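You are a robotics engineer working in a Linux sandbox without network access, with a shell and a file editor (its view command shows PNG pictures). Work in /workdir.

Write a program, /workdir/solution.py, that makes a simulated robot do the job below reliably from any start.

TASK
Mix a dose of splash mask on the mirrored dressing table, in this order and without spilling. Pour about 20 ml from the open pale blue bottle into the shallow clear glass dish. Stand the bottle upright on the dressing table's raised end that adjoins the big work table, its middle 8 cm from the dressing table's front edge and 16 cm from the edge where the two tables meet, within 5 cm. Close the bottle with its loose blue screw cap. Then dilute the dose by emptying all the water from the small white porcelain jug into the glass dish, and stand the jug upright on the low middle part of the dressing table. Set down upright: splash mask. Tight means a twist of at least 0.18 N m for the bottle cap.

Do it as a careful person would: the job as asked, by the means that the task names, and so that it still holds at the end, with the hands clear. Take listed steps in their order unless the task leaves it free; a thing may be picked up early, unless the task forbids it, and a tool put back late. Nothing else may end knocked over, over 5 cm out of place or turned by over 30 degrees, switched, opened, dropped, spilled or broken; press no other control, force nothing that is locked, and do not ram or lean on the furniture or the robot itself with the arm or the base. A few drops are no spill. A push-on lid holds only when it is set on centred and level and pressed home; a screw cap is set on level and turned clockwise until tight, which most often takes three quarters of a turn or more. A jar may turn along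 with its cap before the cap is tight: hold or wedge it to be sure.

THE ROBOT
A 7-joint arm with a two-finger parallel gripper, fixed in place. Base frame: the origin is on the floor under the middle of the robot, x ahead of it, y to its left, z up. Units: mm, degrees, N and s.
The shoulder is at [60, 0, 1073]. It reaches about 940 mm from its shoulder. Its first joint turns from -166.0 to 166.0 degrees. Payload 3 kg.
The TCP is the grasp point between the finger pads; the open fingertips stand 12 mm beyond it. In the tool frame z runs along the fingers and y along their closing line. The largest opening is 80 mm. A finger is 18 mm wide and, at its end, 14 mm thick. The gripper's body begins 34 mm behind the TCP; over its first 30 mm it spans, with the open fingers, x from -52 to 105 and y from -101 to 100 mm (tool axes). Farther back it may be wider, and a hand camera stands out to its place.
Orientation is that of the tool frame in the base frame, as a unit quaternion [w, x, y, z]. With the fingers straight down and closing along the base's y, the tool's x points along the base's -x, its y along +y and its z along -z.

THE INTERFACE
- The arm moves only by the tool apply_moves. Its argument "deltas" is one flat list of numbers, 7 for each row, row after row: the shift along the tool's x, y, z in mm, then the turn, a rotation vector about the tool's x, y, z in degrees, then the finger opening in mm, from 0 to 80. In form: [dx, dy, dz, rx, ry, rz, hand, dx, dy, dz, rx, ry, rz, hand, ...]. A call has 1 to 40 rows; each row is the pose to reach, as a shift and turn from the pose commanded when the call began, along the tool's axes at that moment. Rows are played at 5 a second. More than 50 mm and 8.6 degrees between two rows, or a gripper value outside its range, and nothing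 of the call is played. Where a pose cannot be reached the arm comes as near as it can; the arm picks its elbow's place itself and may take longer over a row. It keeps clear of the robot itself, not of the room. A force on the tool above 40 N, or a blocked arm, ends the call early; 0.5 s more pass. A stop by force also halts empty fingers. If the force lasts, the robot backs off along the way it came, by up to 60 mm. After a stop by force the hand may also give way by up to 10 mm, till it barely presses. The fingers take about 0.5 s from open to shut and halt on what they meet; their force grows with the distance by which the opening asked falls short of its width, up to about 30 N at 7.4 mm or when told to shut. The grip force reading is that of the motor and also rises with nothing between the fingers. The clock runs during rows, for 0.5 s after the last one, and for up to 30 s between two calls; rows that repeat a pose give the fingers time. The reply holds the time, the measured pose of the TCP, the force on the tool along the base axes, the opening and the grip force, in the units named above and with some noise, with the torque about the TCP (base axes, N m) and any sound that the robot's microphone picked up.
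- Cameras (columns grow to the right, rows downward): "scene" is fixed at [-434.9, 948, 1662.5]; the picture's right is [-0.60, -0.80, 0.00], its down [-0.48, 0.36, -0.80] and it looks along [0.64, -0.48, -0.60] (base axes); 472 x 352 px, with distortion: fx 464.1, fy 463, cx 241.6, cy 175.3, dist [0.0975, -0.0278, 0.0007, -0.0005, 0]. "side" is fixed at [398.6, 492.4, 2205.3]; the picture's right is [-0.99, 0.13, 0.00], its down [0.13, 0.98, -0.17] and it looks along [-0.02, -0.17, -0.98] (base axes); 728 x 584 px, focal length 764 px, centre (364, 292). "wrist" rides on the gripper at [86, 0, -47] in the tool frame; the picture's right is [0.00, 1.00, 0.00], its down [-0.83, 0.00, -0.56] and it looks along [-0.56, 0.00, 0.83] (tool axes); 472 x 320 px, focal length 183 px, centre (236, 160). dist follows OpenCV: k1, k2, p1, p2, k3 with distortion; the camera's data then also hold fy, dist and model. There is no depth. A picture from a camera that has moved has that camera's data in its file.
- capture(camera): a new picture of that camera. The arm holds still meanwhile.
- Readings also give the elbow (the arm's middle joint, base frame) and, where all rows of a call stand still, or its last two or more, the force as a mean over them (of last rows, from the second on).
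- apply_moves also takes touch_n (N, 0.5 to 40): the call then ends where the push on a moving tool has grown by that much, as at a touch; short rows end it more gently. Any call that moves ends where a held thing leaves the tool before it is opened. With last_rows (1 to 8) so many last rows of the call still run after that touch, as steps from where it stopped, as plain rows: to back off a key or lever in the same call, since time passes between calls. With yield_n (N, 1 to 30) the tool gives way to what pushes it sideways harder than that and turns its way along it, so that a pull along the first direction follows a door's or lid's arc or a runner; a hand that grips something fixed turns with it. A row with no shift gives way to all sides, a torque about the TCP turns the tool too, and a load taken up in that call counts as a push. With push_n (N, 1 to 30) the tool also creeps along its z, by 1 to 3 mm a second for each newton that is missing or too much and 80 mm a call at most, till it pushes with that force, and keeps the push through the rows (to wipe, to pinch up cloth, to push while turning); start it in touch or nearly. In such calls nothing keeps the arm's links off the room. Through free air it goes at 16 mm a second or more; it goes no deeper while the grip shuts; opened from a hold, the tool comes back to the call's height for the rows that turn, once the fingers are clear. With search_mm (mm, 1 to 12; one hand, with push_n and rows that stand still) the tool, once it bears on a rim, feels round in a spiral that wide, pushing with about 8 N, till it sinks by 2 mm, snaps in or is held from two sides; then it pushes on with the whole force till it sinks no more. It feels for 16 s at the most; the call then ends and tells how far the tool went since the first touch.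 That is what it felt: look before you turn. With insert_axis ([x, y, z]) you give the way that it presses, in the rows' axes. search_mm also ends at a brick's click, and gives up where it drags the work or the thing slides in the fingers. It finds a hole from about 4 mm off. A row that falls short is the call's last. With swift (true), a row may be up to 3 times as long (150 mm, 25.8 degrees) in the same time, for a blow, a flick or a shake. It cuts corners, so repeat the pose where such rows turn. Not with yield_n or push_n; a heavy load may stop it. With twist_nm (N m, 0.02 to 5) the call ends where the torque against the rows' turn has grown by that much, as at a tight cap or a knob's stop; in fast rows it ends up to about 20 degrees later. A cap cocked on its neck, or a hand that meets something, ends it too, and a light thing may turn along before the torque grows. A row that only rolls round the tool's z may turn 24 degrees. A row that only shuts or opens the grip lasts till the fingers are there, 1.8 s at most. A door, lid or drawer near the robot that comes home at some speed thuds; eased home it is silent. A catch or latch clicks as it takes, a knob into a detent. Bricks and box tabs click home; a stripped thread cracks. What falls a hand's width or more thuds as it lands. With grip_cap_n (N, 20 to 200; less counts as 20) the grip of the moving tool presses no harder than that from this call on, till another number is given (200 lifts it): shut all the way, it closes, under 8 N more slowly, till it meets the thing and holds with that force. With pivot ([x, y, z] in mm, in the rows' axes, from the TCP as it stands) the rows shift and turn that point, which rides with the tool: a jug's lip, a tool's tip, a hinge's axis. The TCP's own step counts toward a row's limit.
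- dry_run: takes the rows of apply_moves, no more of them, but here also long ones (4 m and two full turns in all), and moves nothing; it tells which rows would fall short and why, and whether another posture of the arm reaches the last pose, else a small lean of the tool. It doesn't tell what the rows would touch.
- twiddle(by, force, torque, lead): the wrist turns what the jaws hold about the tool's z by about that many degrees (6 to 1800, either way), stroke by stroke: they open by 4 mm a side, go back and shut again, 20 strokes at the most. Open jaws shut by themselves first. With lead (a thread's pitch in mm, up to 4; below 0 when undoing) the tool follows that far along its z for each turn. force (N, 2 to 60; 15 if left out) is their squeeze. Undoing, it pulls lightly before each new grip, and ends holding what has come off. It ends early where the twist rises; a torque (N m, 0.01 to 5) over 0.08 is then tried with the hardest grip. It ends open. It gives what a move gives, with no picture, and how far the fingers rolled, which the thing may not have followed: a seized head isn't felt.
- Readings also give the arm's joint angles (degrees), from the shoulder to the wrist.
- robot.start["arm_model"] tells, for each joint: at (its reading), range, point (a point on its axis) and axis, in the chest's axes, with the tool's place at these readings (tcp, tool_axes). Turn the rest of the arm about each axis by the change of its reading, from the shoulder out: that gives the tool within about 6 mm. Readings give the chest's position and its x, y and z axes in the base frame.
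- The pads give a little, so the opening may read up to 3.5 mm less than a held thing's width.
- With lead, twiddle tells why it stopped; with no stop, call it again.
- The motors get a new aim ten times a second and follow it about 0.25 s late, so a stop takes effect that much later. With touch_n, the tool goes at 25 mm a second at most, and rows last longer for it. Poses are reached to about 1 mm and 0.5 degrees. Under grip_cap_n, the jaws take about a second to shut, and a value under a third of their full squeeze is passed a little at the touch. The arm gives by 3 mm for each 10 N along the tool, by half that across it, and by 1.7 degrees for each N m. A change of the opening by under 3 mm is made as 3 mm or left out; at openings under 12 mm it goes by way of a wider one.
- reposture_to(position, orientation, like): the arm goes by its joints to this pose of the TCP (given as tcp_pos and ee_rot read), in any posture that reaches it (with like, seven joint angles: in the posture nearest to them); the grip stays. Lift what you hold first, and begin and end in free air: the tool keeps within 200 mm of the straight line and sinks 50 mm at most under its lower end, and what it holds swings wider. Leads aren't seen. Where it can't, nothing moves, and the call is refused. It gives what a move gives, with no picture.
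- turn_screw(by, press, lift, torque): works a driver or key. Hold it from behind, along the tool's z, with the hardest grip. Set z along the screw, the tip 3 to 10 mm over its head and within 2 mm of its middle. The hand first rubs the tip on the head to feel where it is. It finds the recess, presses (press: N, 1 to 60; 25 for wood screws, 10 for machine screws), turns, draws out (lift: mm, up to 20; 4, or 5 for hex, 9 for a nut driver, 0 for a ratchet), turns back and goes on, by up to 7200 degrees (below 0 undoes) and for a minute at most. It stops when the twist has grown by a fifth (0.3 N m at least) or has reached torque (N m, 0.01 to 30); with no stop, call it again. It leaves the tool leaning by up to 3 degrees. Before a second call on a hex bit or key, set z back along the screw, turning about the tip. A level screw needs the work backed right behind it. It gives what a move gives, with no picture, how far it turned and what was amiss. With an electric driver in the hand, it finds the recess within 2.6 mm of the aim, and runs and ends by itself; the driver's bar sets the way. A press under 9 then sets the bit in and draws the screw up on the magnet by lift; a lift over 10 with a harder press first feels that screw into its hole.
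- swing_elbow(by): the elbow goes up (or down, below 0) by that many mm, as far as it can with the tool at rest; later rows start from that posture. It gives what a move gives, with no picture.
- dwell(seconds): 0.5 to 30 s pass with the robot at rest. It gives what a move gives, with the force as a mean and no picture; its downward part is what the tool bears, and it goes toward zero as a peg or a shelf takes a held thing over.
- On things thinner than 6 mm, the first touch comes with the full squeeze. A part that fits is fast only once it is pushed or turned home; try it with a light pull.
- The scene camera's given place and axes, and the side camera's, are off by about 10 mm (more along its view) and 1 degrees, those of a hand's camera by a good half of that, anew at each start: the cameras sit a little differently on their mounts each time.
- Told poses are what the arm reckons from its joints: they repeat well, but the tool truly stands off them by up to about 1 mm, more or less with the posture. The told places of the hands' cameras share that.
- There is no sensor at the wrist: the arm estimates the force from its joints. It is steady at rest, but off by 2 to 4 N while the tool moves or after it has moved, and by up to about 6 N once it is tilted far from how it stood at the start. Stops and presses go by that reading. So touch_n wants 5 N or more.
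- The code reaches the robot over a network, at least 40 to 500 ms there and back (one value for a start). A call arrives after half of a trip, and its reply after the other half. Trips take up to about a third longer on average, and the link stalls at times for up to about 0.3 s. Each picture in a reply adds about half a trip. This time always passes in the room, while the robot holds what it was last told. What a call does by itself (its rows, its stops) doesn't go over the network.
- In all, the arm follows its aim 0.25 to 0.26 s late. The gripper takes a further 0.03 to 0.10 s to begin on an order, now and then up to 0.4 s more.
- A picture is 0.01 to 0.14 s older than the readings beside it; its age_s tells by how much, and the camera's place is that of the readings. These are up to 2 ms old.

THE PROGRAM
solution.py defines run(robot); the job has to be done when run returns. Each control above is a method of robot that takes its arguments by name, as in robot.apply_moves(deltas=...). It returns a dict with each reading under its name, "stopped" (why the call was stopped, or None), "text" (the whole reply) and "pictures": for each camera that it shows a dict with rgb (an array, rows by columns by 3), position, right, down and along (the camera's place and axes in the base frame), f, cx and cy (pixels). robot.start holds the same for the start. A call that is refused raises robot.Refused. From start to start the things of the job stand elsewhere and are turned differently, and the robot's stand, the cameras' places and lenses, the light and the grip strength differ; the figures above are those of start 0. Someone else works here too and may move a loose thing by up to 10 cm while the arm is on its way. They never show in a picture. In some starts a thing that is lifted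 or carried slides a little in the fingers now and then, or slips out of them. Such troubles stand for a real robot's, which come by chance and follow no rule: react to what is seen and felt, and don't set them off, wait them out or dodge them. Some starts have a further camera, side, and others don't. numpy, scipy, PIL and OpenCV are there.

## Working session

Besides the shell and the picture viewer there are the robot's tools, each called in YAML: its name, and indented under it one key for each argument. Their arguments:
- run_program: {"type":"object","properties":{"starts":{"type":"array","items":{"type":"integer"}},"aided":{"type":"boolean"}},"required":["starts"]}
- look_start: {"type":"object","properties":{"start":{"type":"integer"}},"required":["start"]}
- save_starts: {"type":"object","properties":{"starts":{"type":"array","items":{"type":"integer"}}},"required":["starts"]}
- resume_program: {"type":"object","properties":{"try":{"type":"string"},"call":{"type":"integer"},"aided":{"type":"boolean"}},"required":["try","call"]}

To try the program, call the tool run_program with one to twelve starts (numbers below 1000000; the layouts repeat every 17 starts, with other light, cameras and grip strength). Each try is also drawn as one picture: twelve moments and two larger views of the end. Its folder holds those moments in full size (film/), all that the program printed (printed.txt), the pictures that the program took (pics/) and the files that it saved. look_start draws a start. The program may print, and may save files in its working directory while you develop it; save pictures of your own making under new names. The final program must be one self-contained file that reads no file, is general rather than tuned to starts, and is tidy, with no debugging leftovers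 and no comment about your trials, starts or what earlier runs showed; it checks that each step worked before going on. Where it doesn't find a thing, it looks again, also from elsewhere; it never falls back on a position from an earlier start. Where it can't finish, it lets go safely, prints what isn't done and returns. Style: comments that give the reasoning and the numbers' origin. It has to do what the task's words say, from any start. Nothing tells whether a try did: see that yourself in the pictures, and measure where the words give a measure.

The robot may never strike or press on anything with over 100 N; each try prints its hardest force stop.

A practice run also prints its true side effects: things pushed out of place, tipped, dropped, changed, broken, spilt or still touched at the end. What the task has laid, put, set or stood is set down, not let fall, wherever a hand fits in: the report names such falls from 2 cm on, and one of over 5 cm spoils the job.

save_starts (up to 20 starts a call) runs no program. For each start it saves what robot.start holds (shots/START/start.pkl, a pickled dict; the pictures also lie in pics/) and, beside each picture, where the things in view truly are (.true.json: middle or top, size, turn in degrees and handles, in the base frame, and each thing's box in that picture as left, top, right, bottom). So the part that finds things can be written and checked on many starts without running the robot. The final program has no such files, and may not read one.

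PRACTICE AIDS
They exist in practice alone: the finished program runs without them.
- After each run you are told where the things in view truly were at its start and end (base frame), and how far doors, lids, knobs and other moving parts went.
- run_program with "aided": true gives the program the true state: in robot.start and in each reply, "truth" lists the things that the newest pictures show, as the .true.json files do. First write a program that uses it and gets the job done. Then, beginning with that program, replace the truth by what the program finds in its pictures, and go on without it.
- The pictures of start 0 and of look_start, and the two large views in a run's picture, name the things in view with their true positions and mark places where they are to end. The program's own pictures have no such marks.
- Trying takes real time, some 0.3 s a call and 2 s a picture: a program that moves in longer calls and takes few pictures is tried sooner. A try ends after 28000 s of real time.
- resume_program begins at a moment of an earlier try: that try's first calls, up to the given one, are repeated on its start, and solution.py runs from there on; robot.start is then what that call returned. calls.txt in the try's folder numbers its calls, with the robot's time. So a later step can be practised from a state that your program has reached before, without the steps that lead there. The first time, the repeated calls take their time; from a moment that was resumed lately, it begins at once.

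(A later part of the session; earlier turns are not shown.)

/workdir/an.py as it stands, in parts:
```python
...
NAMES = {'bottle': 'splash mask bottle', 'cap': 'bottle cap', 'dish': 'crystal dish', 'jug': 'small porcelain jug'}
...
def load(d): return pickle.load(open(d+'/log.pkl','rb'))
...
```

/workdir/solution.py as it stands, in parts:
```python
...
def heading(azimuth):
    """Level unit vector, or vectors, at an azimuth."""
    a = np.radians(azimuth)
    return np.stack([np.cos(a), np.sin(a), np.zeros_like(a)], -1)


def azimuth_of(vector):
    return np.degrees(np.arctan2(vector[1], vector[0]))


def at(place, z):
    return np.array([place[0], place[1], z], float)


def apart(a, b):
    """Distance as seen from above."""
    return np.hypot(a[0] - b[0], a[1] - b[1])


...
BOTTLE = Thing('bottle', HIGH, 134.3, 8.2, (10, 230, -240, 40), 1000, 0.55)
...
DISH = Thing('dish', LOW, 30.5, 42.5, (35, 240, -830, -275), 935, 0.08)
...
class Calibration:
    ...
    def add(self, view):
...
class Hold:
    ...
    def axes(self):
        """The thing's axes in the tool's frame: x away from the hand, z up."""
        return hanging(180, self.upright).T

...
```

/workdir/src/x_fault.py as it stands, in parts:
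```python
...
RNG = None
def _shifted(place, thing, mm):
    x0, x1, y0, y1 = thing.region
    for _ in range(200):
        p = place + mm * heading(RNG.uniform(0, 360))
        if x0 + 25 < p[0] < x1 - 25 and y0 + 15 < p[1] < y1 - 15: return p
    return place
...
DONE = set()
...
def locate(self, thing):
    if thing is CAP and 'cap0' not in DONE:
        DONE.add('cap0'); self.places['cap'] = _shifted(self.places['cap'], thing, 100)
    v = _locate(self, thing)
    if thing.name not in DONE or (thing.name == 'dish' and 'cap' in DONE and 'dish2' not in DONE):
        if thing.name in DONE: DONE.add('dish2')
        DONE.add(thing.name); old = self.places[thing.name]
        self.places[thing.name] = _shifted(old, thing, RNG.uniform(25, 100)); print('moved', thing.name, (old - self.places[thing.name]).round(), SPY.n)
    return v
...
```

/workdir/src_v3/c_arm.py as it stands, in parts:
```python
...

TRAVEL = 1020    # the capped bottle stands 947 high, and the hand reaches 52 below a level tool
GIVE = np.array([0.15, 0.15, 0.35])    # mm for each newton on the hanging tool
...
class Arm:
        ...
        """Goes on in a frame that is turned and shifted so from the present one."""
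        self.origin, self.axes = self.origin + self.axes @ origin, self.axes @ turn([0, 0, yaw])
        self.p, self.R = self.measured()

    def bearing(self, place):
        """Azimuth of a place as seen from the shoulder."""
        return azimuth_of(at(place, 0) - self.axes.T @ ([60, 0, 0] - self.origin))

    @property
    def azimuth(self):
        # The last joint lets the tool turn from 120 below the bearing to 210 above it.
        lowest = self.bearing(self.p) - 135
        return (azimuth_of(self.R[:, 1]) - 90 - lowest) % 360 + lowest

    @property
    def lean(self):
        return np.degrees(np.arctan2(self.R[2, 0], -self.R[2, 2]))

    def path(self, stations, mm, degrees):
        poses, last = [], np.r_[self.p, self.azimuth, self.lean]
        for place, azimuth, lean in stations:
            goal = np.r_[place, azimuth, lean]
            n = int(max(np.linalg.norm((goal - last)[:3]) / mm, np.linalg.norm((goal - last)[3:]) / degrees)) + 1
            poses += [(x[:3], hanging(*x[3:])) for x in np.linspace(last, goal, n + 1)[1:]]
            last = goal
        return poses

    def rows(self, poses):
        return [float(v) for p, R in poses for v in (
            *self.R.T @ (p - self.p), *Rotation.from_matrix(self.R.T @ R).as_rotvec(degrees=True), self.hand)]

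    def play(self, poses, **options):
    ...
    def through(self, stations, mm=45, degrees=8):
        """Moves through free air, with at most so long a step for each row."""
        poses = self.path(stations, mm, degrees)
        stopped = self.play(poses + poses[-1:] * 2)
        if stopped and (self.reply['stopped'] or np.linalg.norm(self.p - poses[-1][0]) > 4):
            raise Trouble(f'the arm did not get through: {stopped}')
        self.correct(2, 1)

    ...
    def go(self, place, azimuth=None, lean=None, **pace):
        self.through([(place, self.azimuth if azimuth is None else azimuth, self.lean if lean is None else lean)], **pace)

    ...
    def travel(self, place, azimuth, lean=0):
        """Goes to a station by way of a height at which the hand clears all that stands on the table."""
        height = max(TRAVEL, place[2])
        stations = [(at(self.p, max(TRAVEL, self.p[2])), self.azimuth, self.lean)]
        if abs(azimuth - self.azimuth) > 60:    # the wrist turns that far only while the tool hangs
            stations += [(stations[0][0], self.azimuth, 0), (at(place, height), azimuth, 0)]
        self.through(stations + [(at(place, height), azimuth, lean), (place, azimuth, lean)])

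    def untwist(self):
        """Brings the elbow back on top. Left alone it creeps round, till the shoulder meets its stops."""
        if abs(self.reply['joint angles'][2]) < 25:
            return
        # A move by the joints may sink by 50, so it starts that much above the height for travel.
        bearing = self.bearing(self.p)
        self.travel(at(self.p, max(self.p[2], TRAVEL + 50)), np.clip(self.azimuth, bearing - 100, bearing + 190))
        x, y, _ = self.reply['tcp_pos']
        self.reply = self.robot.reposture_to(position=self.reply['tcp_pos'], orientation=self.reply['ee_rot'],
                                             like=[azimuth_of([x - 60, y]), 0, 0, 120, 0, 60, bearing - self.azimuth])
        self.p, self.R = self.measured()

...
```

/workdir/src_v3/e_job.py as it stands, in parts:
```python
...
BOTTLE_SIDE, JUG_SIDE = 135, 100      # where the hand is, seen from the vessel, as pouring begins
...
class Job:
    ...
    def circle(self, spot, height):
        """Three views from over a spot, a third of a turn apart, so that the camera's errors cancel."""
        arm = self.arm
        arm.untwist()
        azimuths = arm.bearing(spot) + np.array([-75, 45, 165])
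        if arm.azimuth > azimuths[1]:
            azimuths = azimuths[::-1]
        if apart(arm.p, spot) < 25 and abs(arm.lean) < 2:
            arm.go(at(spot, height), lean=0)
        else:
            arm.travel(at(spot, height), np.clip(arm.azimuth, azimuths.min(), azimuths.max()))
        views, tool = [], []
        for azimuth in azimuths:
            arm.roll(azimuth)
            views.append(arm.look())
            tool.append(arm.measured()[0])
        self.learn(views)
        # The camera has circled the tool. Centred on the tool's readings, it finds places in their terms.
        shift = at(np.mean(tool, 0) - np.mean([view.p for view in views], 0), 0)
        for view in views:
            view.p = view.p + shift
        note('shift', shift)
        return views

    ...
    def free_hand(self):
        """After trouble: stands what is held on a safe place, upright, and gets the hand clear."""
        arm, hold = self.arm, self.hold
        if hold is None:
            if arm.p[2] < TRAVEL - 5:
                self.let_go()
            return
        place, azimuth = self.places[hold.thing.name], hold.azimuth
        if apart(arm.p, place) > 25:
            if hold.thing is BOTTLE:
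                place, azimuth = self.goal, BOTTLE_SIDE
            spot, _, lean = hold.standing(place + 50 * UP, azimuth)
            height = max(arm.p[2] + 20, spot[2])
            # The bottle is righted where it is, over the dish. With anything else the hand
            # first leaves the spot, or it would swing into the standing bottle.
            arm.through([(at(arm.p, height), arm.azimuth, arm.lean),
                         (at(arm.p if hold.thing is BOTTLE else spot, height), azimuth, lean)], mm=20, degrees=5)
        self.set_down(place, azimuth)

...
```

```bash
cd /workdir; cat > r1.py <<'EOF'
from an import *
for d in ('036_start1','036_start5'):
    st,L=load('runs/'+d)
    for e in L:
        if e[0]=='call' and 'stretched' in e[4].get('text',''):
            p=e[4]['tcp_pos']; print(d,e[1],round(np.hypot(p[0]-60,p[1]),1),p[2],e[4]['joint angles'][3], round(np.hypot(np.hypot(p[0]-60,p[1])-88,p[2]+210-1073),1))
# the farthest hanging poses in ordinary runs
import glob
for d in sorted(glob.glob('runs/03[345]*')):
    st,L=load(d); best=(0,)
    for e in L:
        if e[0]=='call' and 'ee_rot' in e[4]:
            p=e[4]['tcp_pos']; w,*x=e[4]['ee_rot']; R=Rotation.from_quat(x+[w]).as_matrix()
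            if R[2,2]<-0.99:
                v=np.hypot(np.hypot(p[0]-60,p[1])-88,p[2]+210-1073)
                if v>best[0]: best=(round(v),round(np.hypot(p[0]-60,p[1])),p[2],e[4]['joint angles'][3],e[1])
    print(d,best)
EOF
python r1.py; python - <<'EOF'
import pickle
s=pickle.load(open('/workdir/shots/0/start.pkl','rb')); print(s['arm_model'])
EOF
```

```text
036_start1 161 791.3 1019.7 25.5 720.5
036_start1 162 795.9 991.8 24.2 719.5
036_start1 165 793.7 1007.3 26.5 720.3
036_start1 168 792.6 1012.1 26.7 720.2
036_start1 171 791.2 1017.7 25.1 720.0
036_start1 172 798.6 981.8 30.0 720.4
036_start1 175 796.0 994.0 23.3 720.0
036_start1 178 793.5 1005.6 25.3 719.8
036_start1 181 791.5 1017.3 21.5 720.2
036_start1 182 798.8 982.4 25.0 720.7
036_start1 185 797.4 988.6 27.0 720.4
036_start1 188 796.0 996.3 27.3 720.5
036_start1 191 795.0 1001.7 28.0 720.5
036_start5 172 790.3 1018.9 24.8 719.4
036_start5 173 787.9 1028.4 24.7 719.2
036_start5 174 785.5 1038.1 28.3 719.2
036_start5 175 783.7 1047.6 26.6 719.8
runs/033_start16 (667, 741, 999.6, 71.2, 48)
runs/033_start34 (571, 643, 1000.2, 101.9, 35)
runs/033_start35 (666, 740, 1000.8, 71.4, 35)
runs/033_start36 (650, 724, 999.5, 77.7, 39)
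runs/033_start37 (605, 677, 999.7, 92.7, 35)
runs/033_start38 (642, 715, 999.6, 80.5, 37)
runs/034_start16 (667, 741, 999.5, 71.2, 51)
runs/034_start39 (701, 775, 999.5, 52.7, 37)
runs/034_start40 (671, 745, 999.8, 68.7, 39)
runs/034_start41 (692, 766, 999.8, 58.7, 36)
runs/034_start42 (654, 739, 929.7, 76.4, 261)
runs/034_start43 (677, 750, 1000.4, 66.6, 37)
runs/034_start44 (629, 701, 1000.5, 85.3, 34)
runs/034_start45 (674, 748, 1000.1, 67.5, 37)
runs/034_start46 (629, 702, 1000.4, 85.0, 39)
runs/034_start47 (658, 732, 999.6, 74.4, 37)
runs/034_start48 (555, 625, 1001.2, 106.6, 35)
runs/034_start49 (564, 635, 999.7, 103.8, 34)
runs/035_start16 (667, 741, 999.8, 70.9, 48)
runs/035_start50 (669, 742, 999.8, 70.5, 51)
runs/035_start51 (573, 644, 999.7, 101.4, 34)
runs/035_start52 (663, 737, 999.6, 71.2, 37)
{'at': [23.65, -21.9, 0.13, 137.02, 0.06, 64.9, 23.77], 'range': [[-164.0, 164.0], [-99.0, 99.0], [-164.0, 164.0], [6.0, 174.0], [-164.0, 164.0], [-33.0, 179.0], [-209.0, 119.0]], 'point': [[60.0, 0.0, 0.0], [60.0, 0.0, 0.0], [-48.0, -47.3, 293.2], [22.1, -16.4, 324.0], [372.3, 137.8, 235.7], [372.3, 137.8, 235.7], [452.9, 173.2, 128.7]], 'axis': [[0.0, 0.0, 1.0], [-0.4012, 0.916, 0.0], [-0.3417, -0.1497, 0.9278], [-0.4031, 0.9152, -0.0008], [0.8288, 0.3647, -0.4244], [-0.4027, 0.9153, 0.0], [-0.0002, -0.0001, -1.0]], 'slides': [False, False, False, False, False, False, False], 'tcp': [452.8, 173.2, 28.7], 'tool_axes': [[-1.0, 0.0003, 0.0002], [0.0003, 1.0, -0.0001], [-0.0002, -0.0001, -1.0]]}
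```

```bash
cd /workdir; python - <<'EOF'
import re
def sub(path, old, new):
    s=open(path).read(); assert s.count(old)==1,(path,old,s.count(old)); open(path,'w').write(s.replace(old,new))
sub('src/c_arm.py','''    def bearing(self, place):
        """Azimuth of a place as seen from the shoulder."""
        return azimuth_of(at(place, 0) - self.axes.T @ ([60, 0, 0] - self.origin))
''','''    @property
    def shoulder(self):
        return self.axes.T @ (SHOULDER - self.origin)

    def bearing(self, place):
        """Azimuth of a place as seen from the shoulder."""
        return azimuth_of(place - self.shoulder)

    def in_reach(self, place, z):
        """The point at a height over a place, drawn in if the hanging tool does not get that far.

        The wrist is then 88 short of the TCP and 210 above it, and the arm is stretched at 720.
        """
        reach = 88 + np.sqrt(715 ** 2 - (z + 210 - SHOULDER[2]) ** 2)
        return at(place, z) - max(apart(place, self.shoulder) - reach, 0) * heading(self.bearing(place))
''')
sub('src/c_arm.py','''TRAVEL = 1020 ''','''SHOULDER = np.array([60, 0, 1073.0])
TRAVEL = 1020 ''')
sub('src/c_arm.py','''        height = max(TRAVEL, place[2])
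        stations = [(at(self.p, max(TRAVEL, self.p[2])), self.azimuth, self.lean)]
        if abs(azimuth - self.azimuth) > 60:    # the wrist turns that far only while the tool hangs
            stations += [(stations[0][0], self.azimuth, 0), (at(place, height), azimuth, 0)]
        self.through(stations + [(at(place, height), azimuth, lean), (place, azimuth, lean)])
''','''        here, there = (self.in_reach(p, max(TRAVEL, p[2])) for p in (self.p, place))
        stations = [(here, self.azimuth, self.lean)]
        if abs(azimuth - self.azimuth) > 60:    # the wrist turns that far only while the tool hangs
            stations += [(here, self.azimuth, 0), (there, azimuth, 0)]
        self.through(stations + [(there, azimuth, lean), (place, azimuth, lean)])
''')
sub('src/c_arm.py','''        self.travel(at(self.p, max(self.p[2], TRAVEL + 50)), np.clip(self.azimuth, bearing - 100, bearing + 190))
''','''        self.travel(self.in_reach(self.p, max(self.p[2], TRAVEL + 50)), np.clip(self.azimuth, bearing - 100, bearing + 190))
''')
sub('src/e_job.py','''        if apart(arm.p, spot) < 25 and abs(arm.lean) < 2:
            arm.go(at(spot, height), lean=0)
        else:
            arm.travel(at(spot, height), np.clip(arm.azimuth, azimuths.min(), azimuths.max()))
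''','''        arm.hand = min(arm.hand, 45)    # wide fingers would sweep too near the bottle
        over = arm.in_reach(spot, height)
        if apart(arm.p, over) < 25 and abs(arm.lean) < 2:
            arm.go(over, lean=0)
        else:
            arm.travel(over, np.clip(arm.azimuth, azimuths.min(), azimuths.max()))
''')
sub('src/e_job.py','''            if hold.thing is BOTTLE:
                place, azimuth = self.goal, BOTTLE_SIDE
''','')
sub('src/e_job.py','''After trouble: stands what is held on a safe place, upright, and gets the hand clear.''','''After trouble: stands what is held where it came from, and gets the hand clear.''')
s=open('src/x_fault.py').read()
s=s.replace("if thing.name not in DONE or (thing.name == 'dish' and 'cap' in DONE and 'dish2' not in DONE):\n        if thing.name in DONE: DONE.add('dish2')\n","if thing.name not in DONE and thing.name != 'dish':\n")
s+='''
_side = Job.take_from_side
def side(self, thing, *a):
    _side(self, thing, *a)
    if 'dish' + thing.name not in DONE:
        DONE.add('dish' + thing.name); old = self.places['dish']
        self.places['dish'] = _shifted(old, DISH, RNG.uniform(15, 100)); print('moved dish', (old - self.places['dish']).round(), SPY.n)
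Job.take_from_side = side
'''
open('src/x_fault.py','w').write(s)
EOF
./mk.sh z_dev.py x_fault.py; grep -n "arm.hand = min" -B8 -A8 solution.py
```

```text
711-
712-    def circle(self, spot, height):
713-        """Three views from over a spot, a third of a turn apart, so that the camera's errors cancel."""
714-        arm = self.arm
715-        arm.untwist()
716-        azimuths = arm.bearing(spot) + np.array([-75, 45, 165])
717-        if arm.azimuth > azimuths[1]:
718-            azimuths = azimuths[::-1]
719:        arm.hand = min(arm.hand, 45)    # wide fingers would sweep too near the bottle
720-        over = arm.in_reach(spot, height)
721-        if apart(arm.p, over) < 25 and abs(arm.lean) < 2:
722-            arm.go(over, lean=0)
723-        else:
724-            arm.travel(over, np.clip(arm.azimuth, azimuths.min(), azimuths.max()))
725-        views, tool = [], []
726-        for azimuth in azimuths:
727-            arm.roll(azimuth)
```

run_program:
  starts: [1,5,7,10]
  aided: true

```text
start 1: the program ran to its end; ended at 1028 s after 594 calls; force stops 0; side effects: none; picture: runs/037_start1/film.png
truly, at the start (base frame, mm): splash mask bottle middle [379.0, 663.0, 867.0], turned -135.0 degrees; crystal dish middle [367.0, 544.0, 770.0], turned -62.0 degrees; dressing table book end top [247.0, 672.0, 800.0], turned -135.0 degrees; small porcelain jug middle [650.0, 233.0, 795.0], turned -114.0 degrees; dressing table top top [629.0, 446.0, 754.0], turned -135.0 degrees
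truly, at the end (base frame, mm): splash mask bottle middle [272.0, 644.0, 867.0], turned 15.0 degrees; crystal dish middle [367.0, 544.0, 770.0], turned -62.0 degrees; dressing table book end top [247.0, 672.0, 800.0], turned -135.0 degrees; small porcelain jug middle [616.0, 294.0, 795.0], turned -37.0 degrees; dressing table top top [629.0, 446.0, 754.0], turned -135.0 degrees; bottle cap middle [272.0, 644.0, 932.0], turned -32.0 degrees; jar lid middle [352.0, 731.0, 829.0], turned -45.0 degrees; small glass jar middle [352.0, 731.0, 816.0], turned -45.0 degrees; book cover middle [423.0, 832.0, 886.0], turned to -0.0 degrees (shut 0.0, open 175.0); black hardback book middle [422.0, 832.0, 878.0], turned -135.0 degrees; green hardback book middle [412.0, 841.0, 852.0], turned -135.0 degrees; jar lid middle [159.0, 852.0, 839.0], turned -45.0 degrees; gold bead bracelet middle [520.0, 694.0, 839.0], turned -95.0 degrees; beige paperback book middle [412.0, 842.0, 825.0], turned -135.0 degrees; clay mask jar middle [159.0, 852.0, 821.0], turned -45.0 degrees; white paperback book middle [406.0, 840.0, 809.0], turned -134.0 degrees
truly, parts that move: dressing table top right drawer slides from 0 (shut) to 273 (open) mm: 0 at the start, 0 to 0 on the way, 0 at the end; floss case lid turns from 0 (shut) to 115 (open) degrees: -0 at the start, -0 to -0 on the way, -0 at the end; book cover turns from 0 (shut) to 175 (open) degrees: -0 at the start, -0 to -0 on the way, -0 at the end; dressing table top left drawer slides from 0 (shut) to 273 (open) mm: 0 at the start, 0 to 0 on the way, 0 at the end; jewelry box top drawer slides from 0 (shut) to 95 (open) mm: 0 at the start, 0 to 0 on the way, 0 at the end; jewelry box second drawer slides from 0 (shut) to 95 (open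) mm: 0 at the start, 0 to 0 on the way, 0 at the end; dressing table wide drawer slides from 0 (shut) to 257 (open) mm: 0 at the start, 0 to 0 on the way, 0 at the end
moved bottle [  0. -36.   0.] 56
trouble with pouring the dose: the bottle is no longer where it was
moved dish [-10.  66.   0.] 95
trouble with pouring the dose: the dish is no longer where it was
poured 20 ml
moved cap [ 33. -19.   0.] 232
trouble with putting the cap on: the cap is no longer where it was
slip cap 261
trouble with putting the cap on: the cap has slipped out
moved jug [ -4. -46.   0.] 392
trouble with emptying the jug: the jug is no longer where it was
slip jug 430
trouble with emptying the jug: the jug has slipped out
moved dish [-17.  60.   0.] 492
trouble with emptying the jug: the dish is no longer where it was
done

start 5: the program ran to its end; ended at 948 s after 601 calls; force stops 1, the hardest at 40 N; side effects: none; picture: runs/037_start5/film.png
truly, at the start (base frame, mm): splash mask bottle middle [348.0, 716.0, 867.0], turned 55.0 degrees; crystal dish middle [353.0, 566.0, 770.0], turned -135.0 degrees; dressing table book end top [212.0, 707.0, 800.0], turned -135.0 degrees; small porcelain jug middle [685.0, 223.0, 795.0], turned 134.0 degrees; dressing table top top [594.0, 481.0, 754.0], turned -135.0 degrees
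truly, at the end (base frame, mm): splash mask bottle middle [238.0, 677.0, 867.0], turned -160.0 degrees; crystal dish middle [353.0, 566.0, 770.0], turned -135.0 degrees; dressing table book end top [212.0, 707.0, 800.0], turned -135.0 degrees; small porcelain jug middle [583.0, 329.0, 795.0], turned -34.0 degrees; dressing table top top [594.0, 481.0, 754.0], turned -135.0 degrees; bottle cap middle [238.0, 677.0, 932.0], turned -35.0 degrees; jar lid middle [316.0, 766.0, 829.0], turned -45.0 degrees; small glass jar middle [316.0, 766.0, 816.0], turned -45.0 degrees; book cover middle [387.0, 868.0, 886.0], turned to -0.0 degrees (shut 0.0, open 175.0); black hardback book middle [386.0, 867.0, 878.0], turned -135.0 degrees; green hardback book middle [376.0, 877.0, 852.0], turned -135.0 degrees; jar lid middle [124.0, 887.0, 839.0], turned -45.0 degrees; gold bead bracelet middle [485.0, 730.0, 839.0], turned -95.0 degrees; beige paperback book middle [376.0, 878.0, 825.0], turned -135.0 degrees; clay mask jar middle [124.0, 887.0, 821.0], turned -45.0 degrees; white paperback book middle [371.0, 876.0, 809.0], turned -134.0 degrees
truly, parts that move: dressing table top right drawer slides from 0 (shut) to 273 (open) mm: 0 at the start, 0 to 0 on the way, 0 at the end; dressing table wide drawer slides from 0 (shut) to 257 (open) mm: 0 at the start, 0 to 0 on the way, 0 at the end; floss case lid turns from 0 (shut) to 115 (open) degrees: -0 at the start, -0 to -0 on the way, -0 at the end; book cover turns from 0 (shut) to 175 (open) degrees: -0 at the start, -0 to -0 on the way, -0 at the end; dressing table top left drawer slides from 0 (shut) to 273 (open) mm: 0 at the start, 0 to 0 on the way, 0 at the end; jewelry box top drawer slides from 0 (shut) to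 95 (open) mm: 0 at the start, 0 to 0 on the way, 0 at the end
moved bottle [-17. -80.   0.] 56
trouble with pouring the dose: the bottle is no longer where it was
moved dish [-44.  24.   0.] 93
trouble with pouring the dose: the dish is no longer where it was
poured 19 ml
moved cap [ 10. -42.   0.] 216
trouble with putting the cap on: the cap is no longer where it was
slip cap 243
trouble with putting the cap on: the cap has slipped out
moved jug [-20. -53.   0.] 392
trouble with emptying the jug: the jug is no longer where it was
slip jug 433
trouble with emptying the jug: the jug has slipped out
moved dish [-40.   2.   0.] 499
trouble with emptying the jug: the dish is no longer where it was
done

start 7: the program ran to its end; ended at 993 s after 589 calls; force stops 0; side effects: none; picture: runs/037_start7/film.png
truly, at the start (base frame, mm): splash mask bottle middle [217.0, 749.0, 867.0], turned 121.0 degrees; crystal dish middle [300.0, 545.0, 770.0], turned 123.0 degrees; dressing table book end top [177.0, 672.0, 800.0], turned -135.0 degrees; small porcelain jug middle [580.0, 245.0, 795.0], turned -41.0 degrees; dressing table top top [559.0, 446.0, 754.0], turned -135.0 degrees; bottle cap middle [134.0, 700.0, 815.0], turned -135.0 degrees; jar lid middle [281.0, 731.0, 829.0], turned -45.0 degrees; small glass jar middle [281.0, 731.0, 816.0], turned -45.0 degrees; jar lid middle [88.0, 852.0, 839.0], turned -45.0 degrees; bamboo stirrer middle [-14.0, 778.0, 803.0], turned 48.0 degrees; clay mask jar middle [88.0, 852.0, 821.0], turned -45.0 degrees; book cover middle [352.0, 832.0, 886.0], turned to -0.0 degrees (shut 0.0, open 175.0); black hardback book middle [351.0, 832.0, 878.0], turned -135.0 degrees; jar lid middle [416.0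, 573.0, 774.0], turned -45.0 degrees; gold bead bracelet middle [450.0, 694.0, 839.0], turned -95.0 degrees; black jar middle [416.0, 573.0, 766.0], turned -45.0 degrees
truly, at the end (base frame, mm): splash mask bottle middle [201.0, 642.0, 867.0], turned -92.0 degrees; crystal dish middle [300.0, 545.0, 770.0], turned 123.0 degrees; dressing table book end top [177.0, 672.0, 800.0], turned -135.0 degrees; small porcelain jug middle [544.0, 294.0, 795.0], turned -38.0 degrees; dressing table top top [559.0, 446.0, 754.0], turned -135.0 degrees; bottle cap middle [201.0, 642.0, 932.0], turned -32.0 degrees; jar lid middle [281.0, 731.0, 829.0], turned -45.0 degrees; small glass jar middle [281.0, 731.0, 816.0], turned -45.0 degrees; book cover middle [352.0, 832.0, 886.0], turned to -0.0 degrees (shut 0.0, open 175.0); black hardback book middle [351.0, 832.0, 878.0], turned -135.0 degrees; green hardback book middle [341.0, 841.0, 852.0], turned -135.0 degrees; jar lid middle [88.0, 852.0, 839.0], turned -45.0 degrees; gold bead bracelet middle [450.0, 694.0, 839.0], turned -95.0 degrees; beige paperback book middle [341.0, 842.0, 825.0], turned -135.0 degrees; clay mask jar middle [88.0, 852.0, 821.0], turned -45.0 degrees; white paperback book middle [335.0, 840.0, 809.0], turned -134.0 degrees
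truly, parts that move: book cover turns from 0 (shut) to 175 (open) degrees: -0 at the start, -0 to -0 on the way, -0 at the end; dressing table top right drawer slides from 0 (shut) to 273 (open) mm: 0 at the start, 0 to 0 on the way, 0 at the end; dressing table wide drawer slides from 0 (shut) to 257 (open) mm: 0 at the start, 0 to 0 on the way, 0 at the end; floss case lid turns from 0 (shut) to 115 (open) degrees: -0 at the start, -0 to -0 on the way, -0 at the end; dressing table top left drawer slides from 0 (shut) to 273 (open) mm: 0 at the start, 0 to 0 on the way, 0 at the end; jewelry box top drawer slides from 0 (shut) to 95 (open) mm: 0 at the start, 0 to 0 on the way, 0 at the end; jewelry box second drawer slides from 0 (shut) to 95 (open) mm: 0 at the start, 0 to 0 on the way, 0 at the end
moved bottle [-7. 82.  0.] 54
trouble with pouring the dose: the bottle is no longer where it was
moved dish [-73.  35.   0.] 95
trouble with pouring the dose: the dish is no longer where it was
poured 18 ml
moved cap [ 21. -65.   0.] 232
trouble with putting the cap on: the cap is no longer where it was
slip cap 261
trouble with putting the cap on: the cap has slipped out
moved jug [-26. -18.   0.] 388
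trouble with emptying the jug: the jug is no longer where it was
slip jug 428
trouble with emptying the jug: the jug has slipped out
moved dish [-54.  47.   0.] 487
trouble with emptying the jug: the dish is no longer where it was
done

start 10: the program ran to its end; ended at 1013 s after 627 calls; force stops 2, the hardest at 40 N; side effects: none; picture: runs/037_start10/film.png
truly, at the start (base frame, mm): splash mask bottle middle [322.0, 647.0, 867.0], turned -105.0 degrees; crystal dish middle [354.0, 495.0, 770.0], turned -135.0 degrees; dressing table book end top [212.0, 636.0, 800.0], turned -135.0 degrees; small porcelain jug middle [611.0, 214.0, 795.0], turned 140.0 degrees; dressing table top top [594.0, 410.0, 754.0], turned -135.0 degrees; bottle cap middle [170.0, 665.0, 815.0], turned -135.0 degrees; bamboo stirrer middle [22.0, 743.0, 803.0], turned 48.0 degrees; jar lid middle [124.0, 817.0, 839.0], turned -45.0 degrees; mask brush middle [-25.0, 774.0, 804.0], turned 41.0 degrees; clay mask jar middle [124.0, 817.0, 821.0], turned -45.0 degrees; jar lid middle [316.0, 695.0, 829.0], turned -45.0 degrees; small glass jar middle [316.0, 695.0, 816.0], turned -45.0 degrees
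truly, at the end (base frame, mm): splash mask bottle middle [234.0, 608.0, 867.0], turned 35.0 degrees; crystal dish middle [354.0, 495.0, 770.0], turned -135.0 degrees; dressing table book end top [212.0, 636.0, 800.0], turned -135.0 degrees; small porcelain jug middle [581.0, 260.0, 795.0], turned -32.0 degrees; dressing table top top [594.0, 410.0, 754.0], turned -135.0 degrees; bottle cap middle [234.0, 608.0, 932.0], turned -38.0 degrees; jar lid middle [316.0, 695.0, 829.0], turned -45.0 degrees; small glass jar middle [316.0, 695.0, 816.0], turned -45.0 degrees; book cover middle [388.0, 797.0, 886.0], turned to -0.0 degrees (shut 0.0, open 175.0); black hardback book middle [387.0, 796.0, 878.0], turned -135.0 degrees; jar lid middle [124.0, 817.0, 839.0], turned -45.0 degrees; green hardback book middle [377.0, 806.0, 852.0], turned -135.0 degrees; clay mask jar middle [124.0, 817.0, 821.0], turned -45.0 degrees; beige paperback book middle [376.0, 807.0, 825.0], turned -136.0 degrees; gold bead bracelet middle [485.0, 659.0, 839.0], turned -95.0 degrees; white paperback book middle [371.0, 805.0, 809.0], turned -134.0 degrees
truly, parts that move: dressing table top right drawer slides from 0 (shut) to 273 (open) mm: 0 at the start, 0 to 0 on the way, 0 at the end; floss case lid turns from 0 (shut) to 115 (open) degrees: -0 at the start, -0 to -0 on the way, -0 at the end; book cover turns from 0 (shut) to 175 (open) degrees: -0 at the start, -0 to -0 on the way, -0 at the end; dressing table top left drawer slides from 0 (shut) to 273 (open) mm: 0 at the start, 0 to 0 on the way, 0 at the end; jewelry box top drawer slides from 0 (shut) to 95 (open) mm: 0 at the start, 0 to 0 on the way, 0 at the end; jewelry box second drawer slides from 0 (shut) to 95 (open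) mm: 0 at the start, 0 to 0 on the way, 0 at the end; dressing table wide drawer slides from 0 (shut) to 257 (open) mm: 0 at the start, 0 to 0 on the way, 0 at the end
moved bottle [-19. -47.   0.] 60
trouble with pouring the dose: the bottle is no longer where it was
moved dish [-65.   8.   0.] 97
trouble with pouring the dose: the dish is no longer where it was
poured 21 ml
moved cap [-51. -74.   0.] 237
trouble with putting the cap on: the cap is no longer where it was
slip cap 267
trouble with putting the cap on: the cap has slipped out
moved jug [-80.   4.   0.] 425
trouble with emptying the jug: the jug is no longer where it was
slip jug 464
trouble with emptying the jug: the jug has slipped out
moved dish [ 6. 85.  0.] 523
trouble with emptying the jug: the dish is no longer where it was
done
```

```bash
cd /workdir; cat > r2.py <<'EOF'
from an import *
st,L=load('runs/037_start10')
T=[e[4]['T'] for e in L if e[0]=='note'][-1]
for n in NAMES.values(): print(T[n])
EOF
python r2.py; cat dips.py; cat src/x_dose.py
```

```text
{'name': 'splash mask bottle', 'centre': [234.0, 608.0, 867.0], 'size': [44.0, 44.0, 134.0], 'yaw': 35.0, 'tilt': 0, 'foot_top_z': [800.0, 934.0]}
{'name': 'bottle cap', 'centre': [234.0, 608.0, 932.0], 'size': [25.0, 25.0, 30.0], 'yaw': -38.0, 'tilt': 0, 'foot_top_z': [917.0, 947.0]}
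{'name': 'crystal dish', 'centre': [354.0, 495.0, 770.0], 'size': [88.0, 86.0, 31.0], 'yaw': -135.0, 'tilt': 0, 'foot_top_z': [754.0, 785.0]}
{'name': 'small porcelain jug', 'centre': [581.0, 260.0, 795.0], 'size': [71.0, 60.0, 82.0], 'yaw': -32.0, 'tilt': 0, 'foot_top_z': [754.0, 836.0]}
from an import *
G=(24, 27, 30.8, 33.2, 35, 41), (3, 6.5, 13.3, 20, 25, 50)
for d in sorted(sum([glob.glob('runs/'+p) for p in sys.argv[1:]],[])):
    st,L=load(d); s=d[5:]; holds=[]; clock={}; c=0
    for e in L:
        if e[0]=='call': c=e[4].get('clock',c); clock[e[1]]=c; continue
        if e[2]=='hold' and e[3][0]['thing']=='bottle':
            h,_,p,R=e[3][:4]; A=hanging(180,h['upright']).T
            holds.append((np.degrees(np.arccos((R@A)[2,2])),e[1],h['upright']))
        if e[2]=='hold' and e[3][0]['thing']=='cap': break
        if e[2]=='pool':
            a=e[3]; r,ok=(a[1],a[2]>.4) if len(a)==4 else (a[0],a[1]>.35 and a[2]<.03)
            n=holds[-2][1]
            if ok: s+=' | %.1f°>%.1f'%(holds[-2][0],np.interp(r,*G))+('*' if holds[-1][2]!=holds[-3][2] else '')
            else: last=holds[-2][0]; s=d[5:]+' %.1f'%last
    print(s,' t=%.1f'%(clock[n+1]-clock[n-1]))

def DEV(robot):
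    """Pours to a given pool radius, stands the bottle, and tips the dish out to learn the volume."""
    job = Job(robot); arm = job.arm
    job.survey(); job.locate(DISH); job.fetch_bottle()
    key = int(abs(robot.start['tcp_pos'][0] * 10 + robot.start['pictures']['scene']['f'] * 10))
    c = SPY.T["crystal dish"]["centre"]; target = TARGETS[min(TARGETS, key=lambda k: apart(k, c))]
    print('target', target)
    hold = job.hold; azimuth = 135; dish = job.places[DISH]
    lip = dish - 13 * heading(azimuth)
    stations = [hold.pouring(lip, azimuth, tilt) for tilt in range(0, 51, 10)]
    arm.through([(at(stations[0][0], arm.p[2]), *stations[0][1:])] + stations[1:], mm=20, degrees=5)
    job.check_hold()
    arm.go(*hold.pouring(lip, azimuth, 62), mm=20, degrees=5); job.check_hold()
    tilt, wet = 72.0, False
    while tilt < 110:
        arm.go(*hold.pouring(lip, azimuth, tilt), degrees=1)
        for k in range(3 if wet else 1):
            if k: robot.dwell(seconds=0.5)
            view = job.check_hold()
            radius, strength = pool_radius(view, dish)
            note('pool', tilt, radius, strength, arm.lean, hold.upright - np.degrees(np.arctan2(arm.measured()[1][2, 0], -arm.measured()[1][2, 2])))
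            wet = wet or strength > 0.5
            if strength > 0.5 and radius > target: break
        else:
            tilt += 0.7 if wet else 1.5
            continue
        break
    arm.go(*hold.pouring(lip, azimuth, tilt - 8), degrees=4)
    for k in range(2):
        robot.dwell(seconds=1.5)
        note('pool', tilt - 8, *pool_radius(job.check_hold(), dish))
    arm.through([hold.pouring(lip, azimuth, t) for t in (70, 62)], mm=20, degrees=4)
    note('pool', 62, *pool_radius(job.check_hold(), dish))
    arm.through([hold.pouring(lip, azimuth, t) for t in range(50, -1, -10)], mm=20, degrees=5)
    job.stand_bottle()
    views = job.circle(dish, DISH.hover)
    note('above', *search(views, DISH, dish, 130), [pool_radius(v, dish) for v in views])
    arm.hand = 30
    rim = at(dish + 39 * heading(190), DISH.top - 6)
    arm.roll(100); arm.go(rim + 90 * UP, 100, 35); arm.go(rim, 100, 35, mm=10); print('dish grip', arm.grip(0))
    arm.go(rim + 120 * UP, mm=15); arm.go(at([50, -480], 900), mm=20)
    arm.go(at([50, -480], 900), 100, -72, degrees=5); robot.dwell(seconds=2); arm.look()
    arm.play([(arm.p, arm.R @ turn([0, 0, a])) for a in (5, 10, 15, 10, 5, 0, -5, -10, -15, -15, -15)]); arm.look()
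TARGETS = {(334, 422): 30.5, (367, 544): 32, (318, 530): 29, (402, 466): 33, (353, 566): 31.3, (300, 545): 27.5}
```

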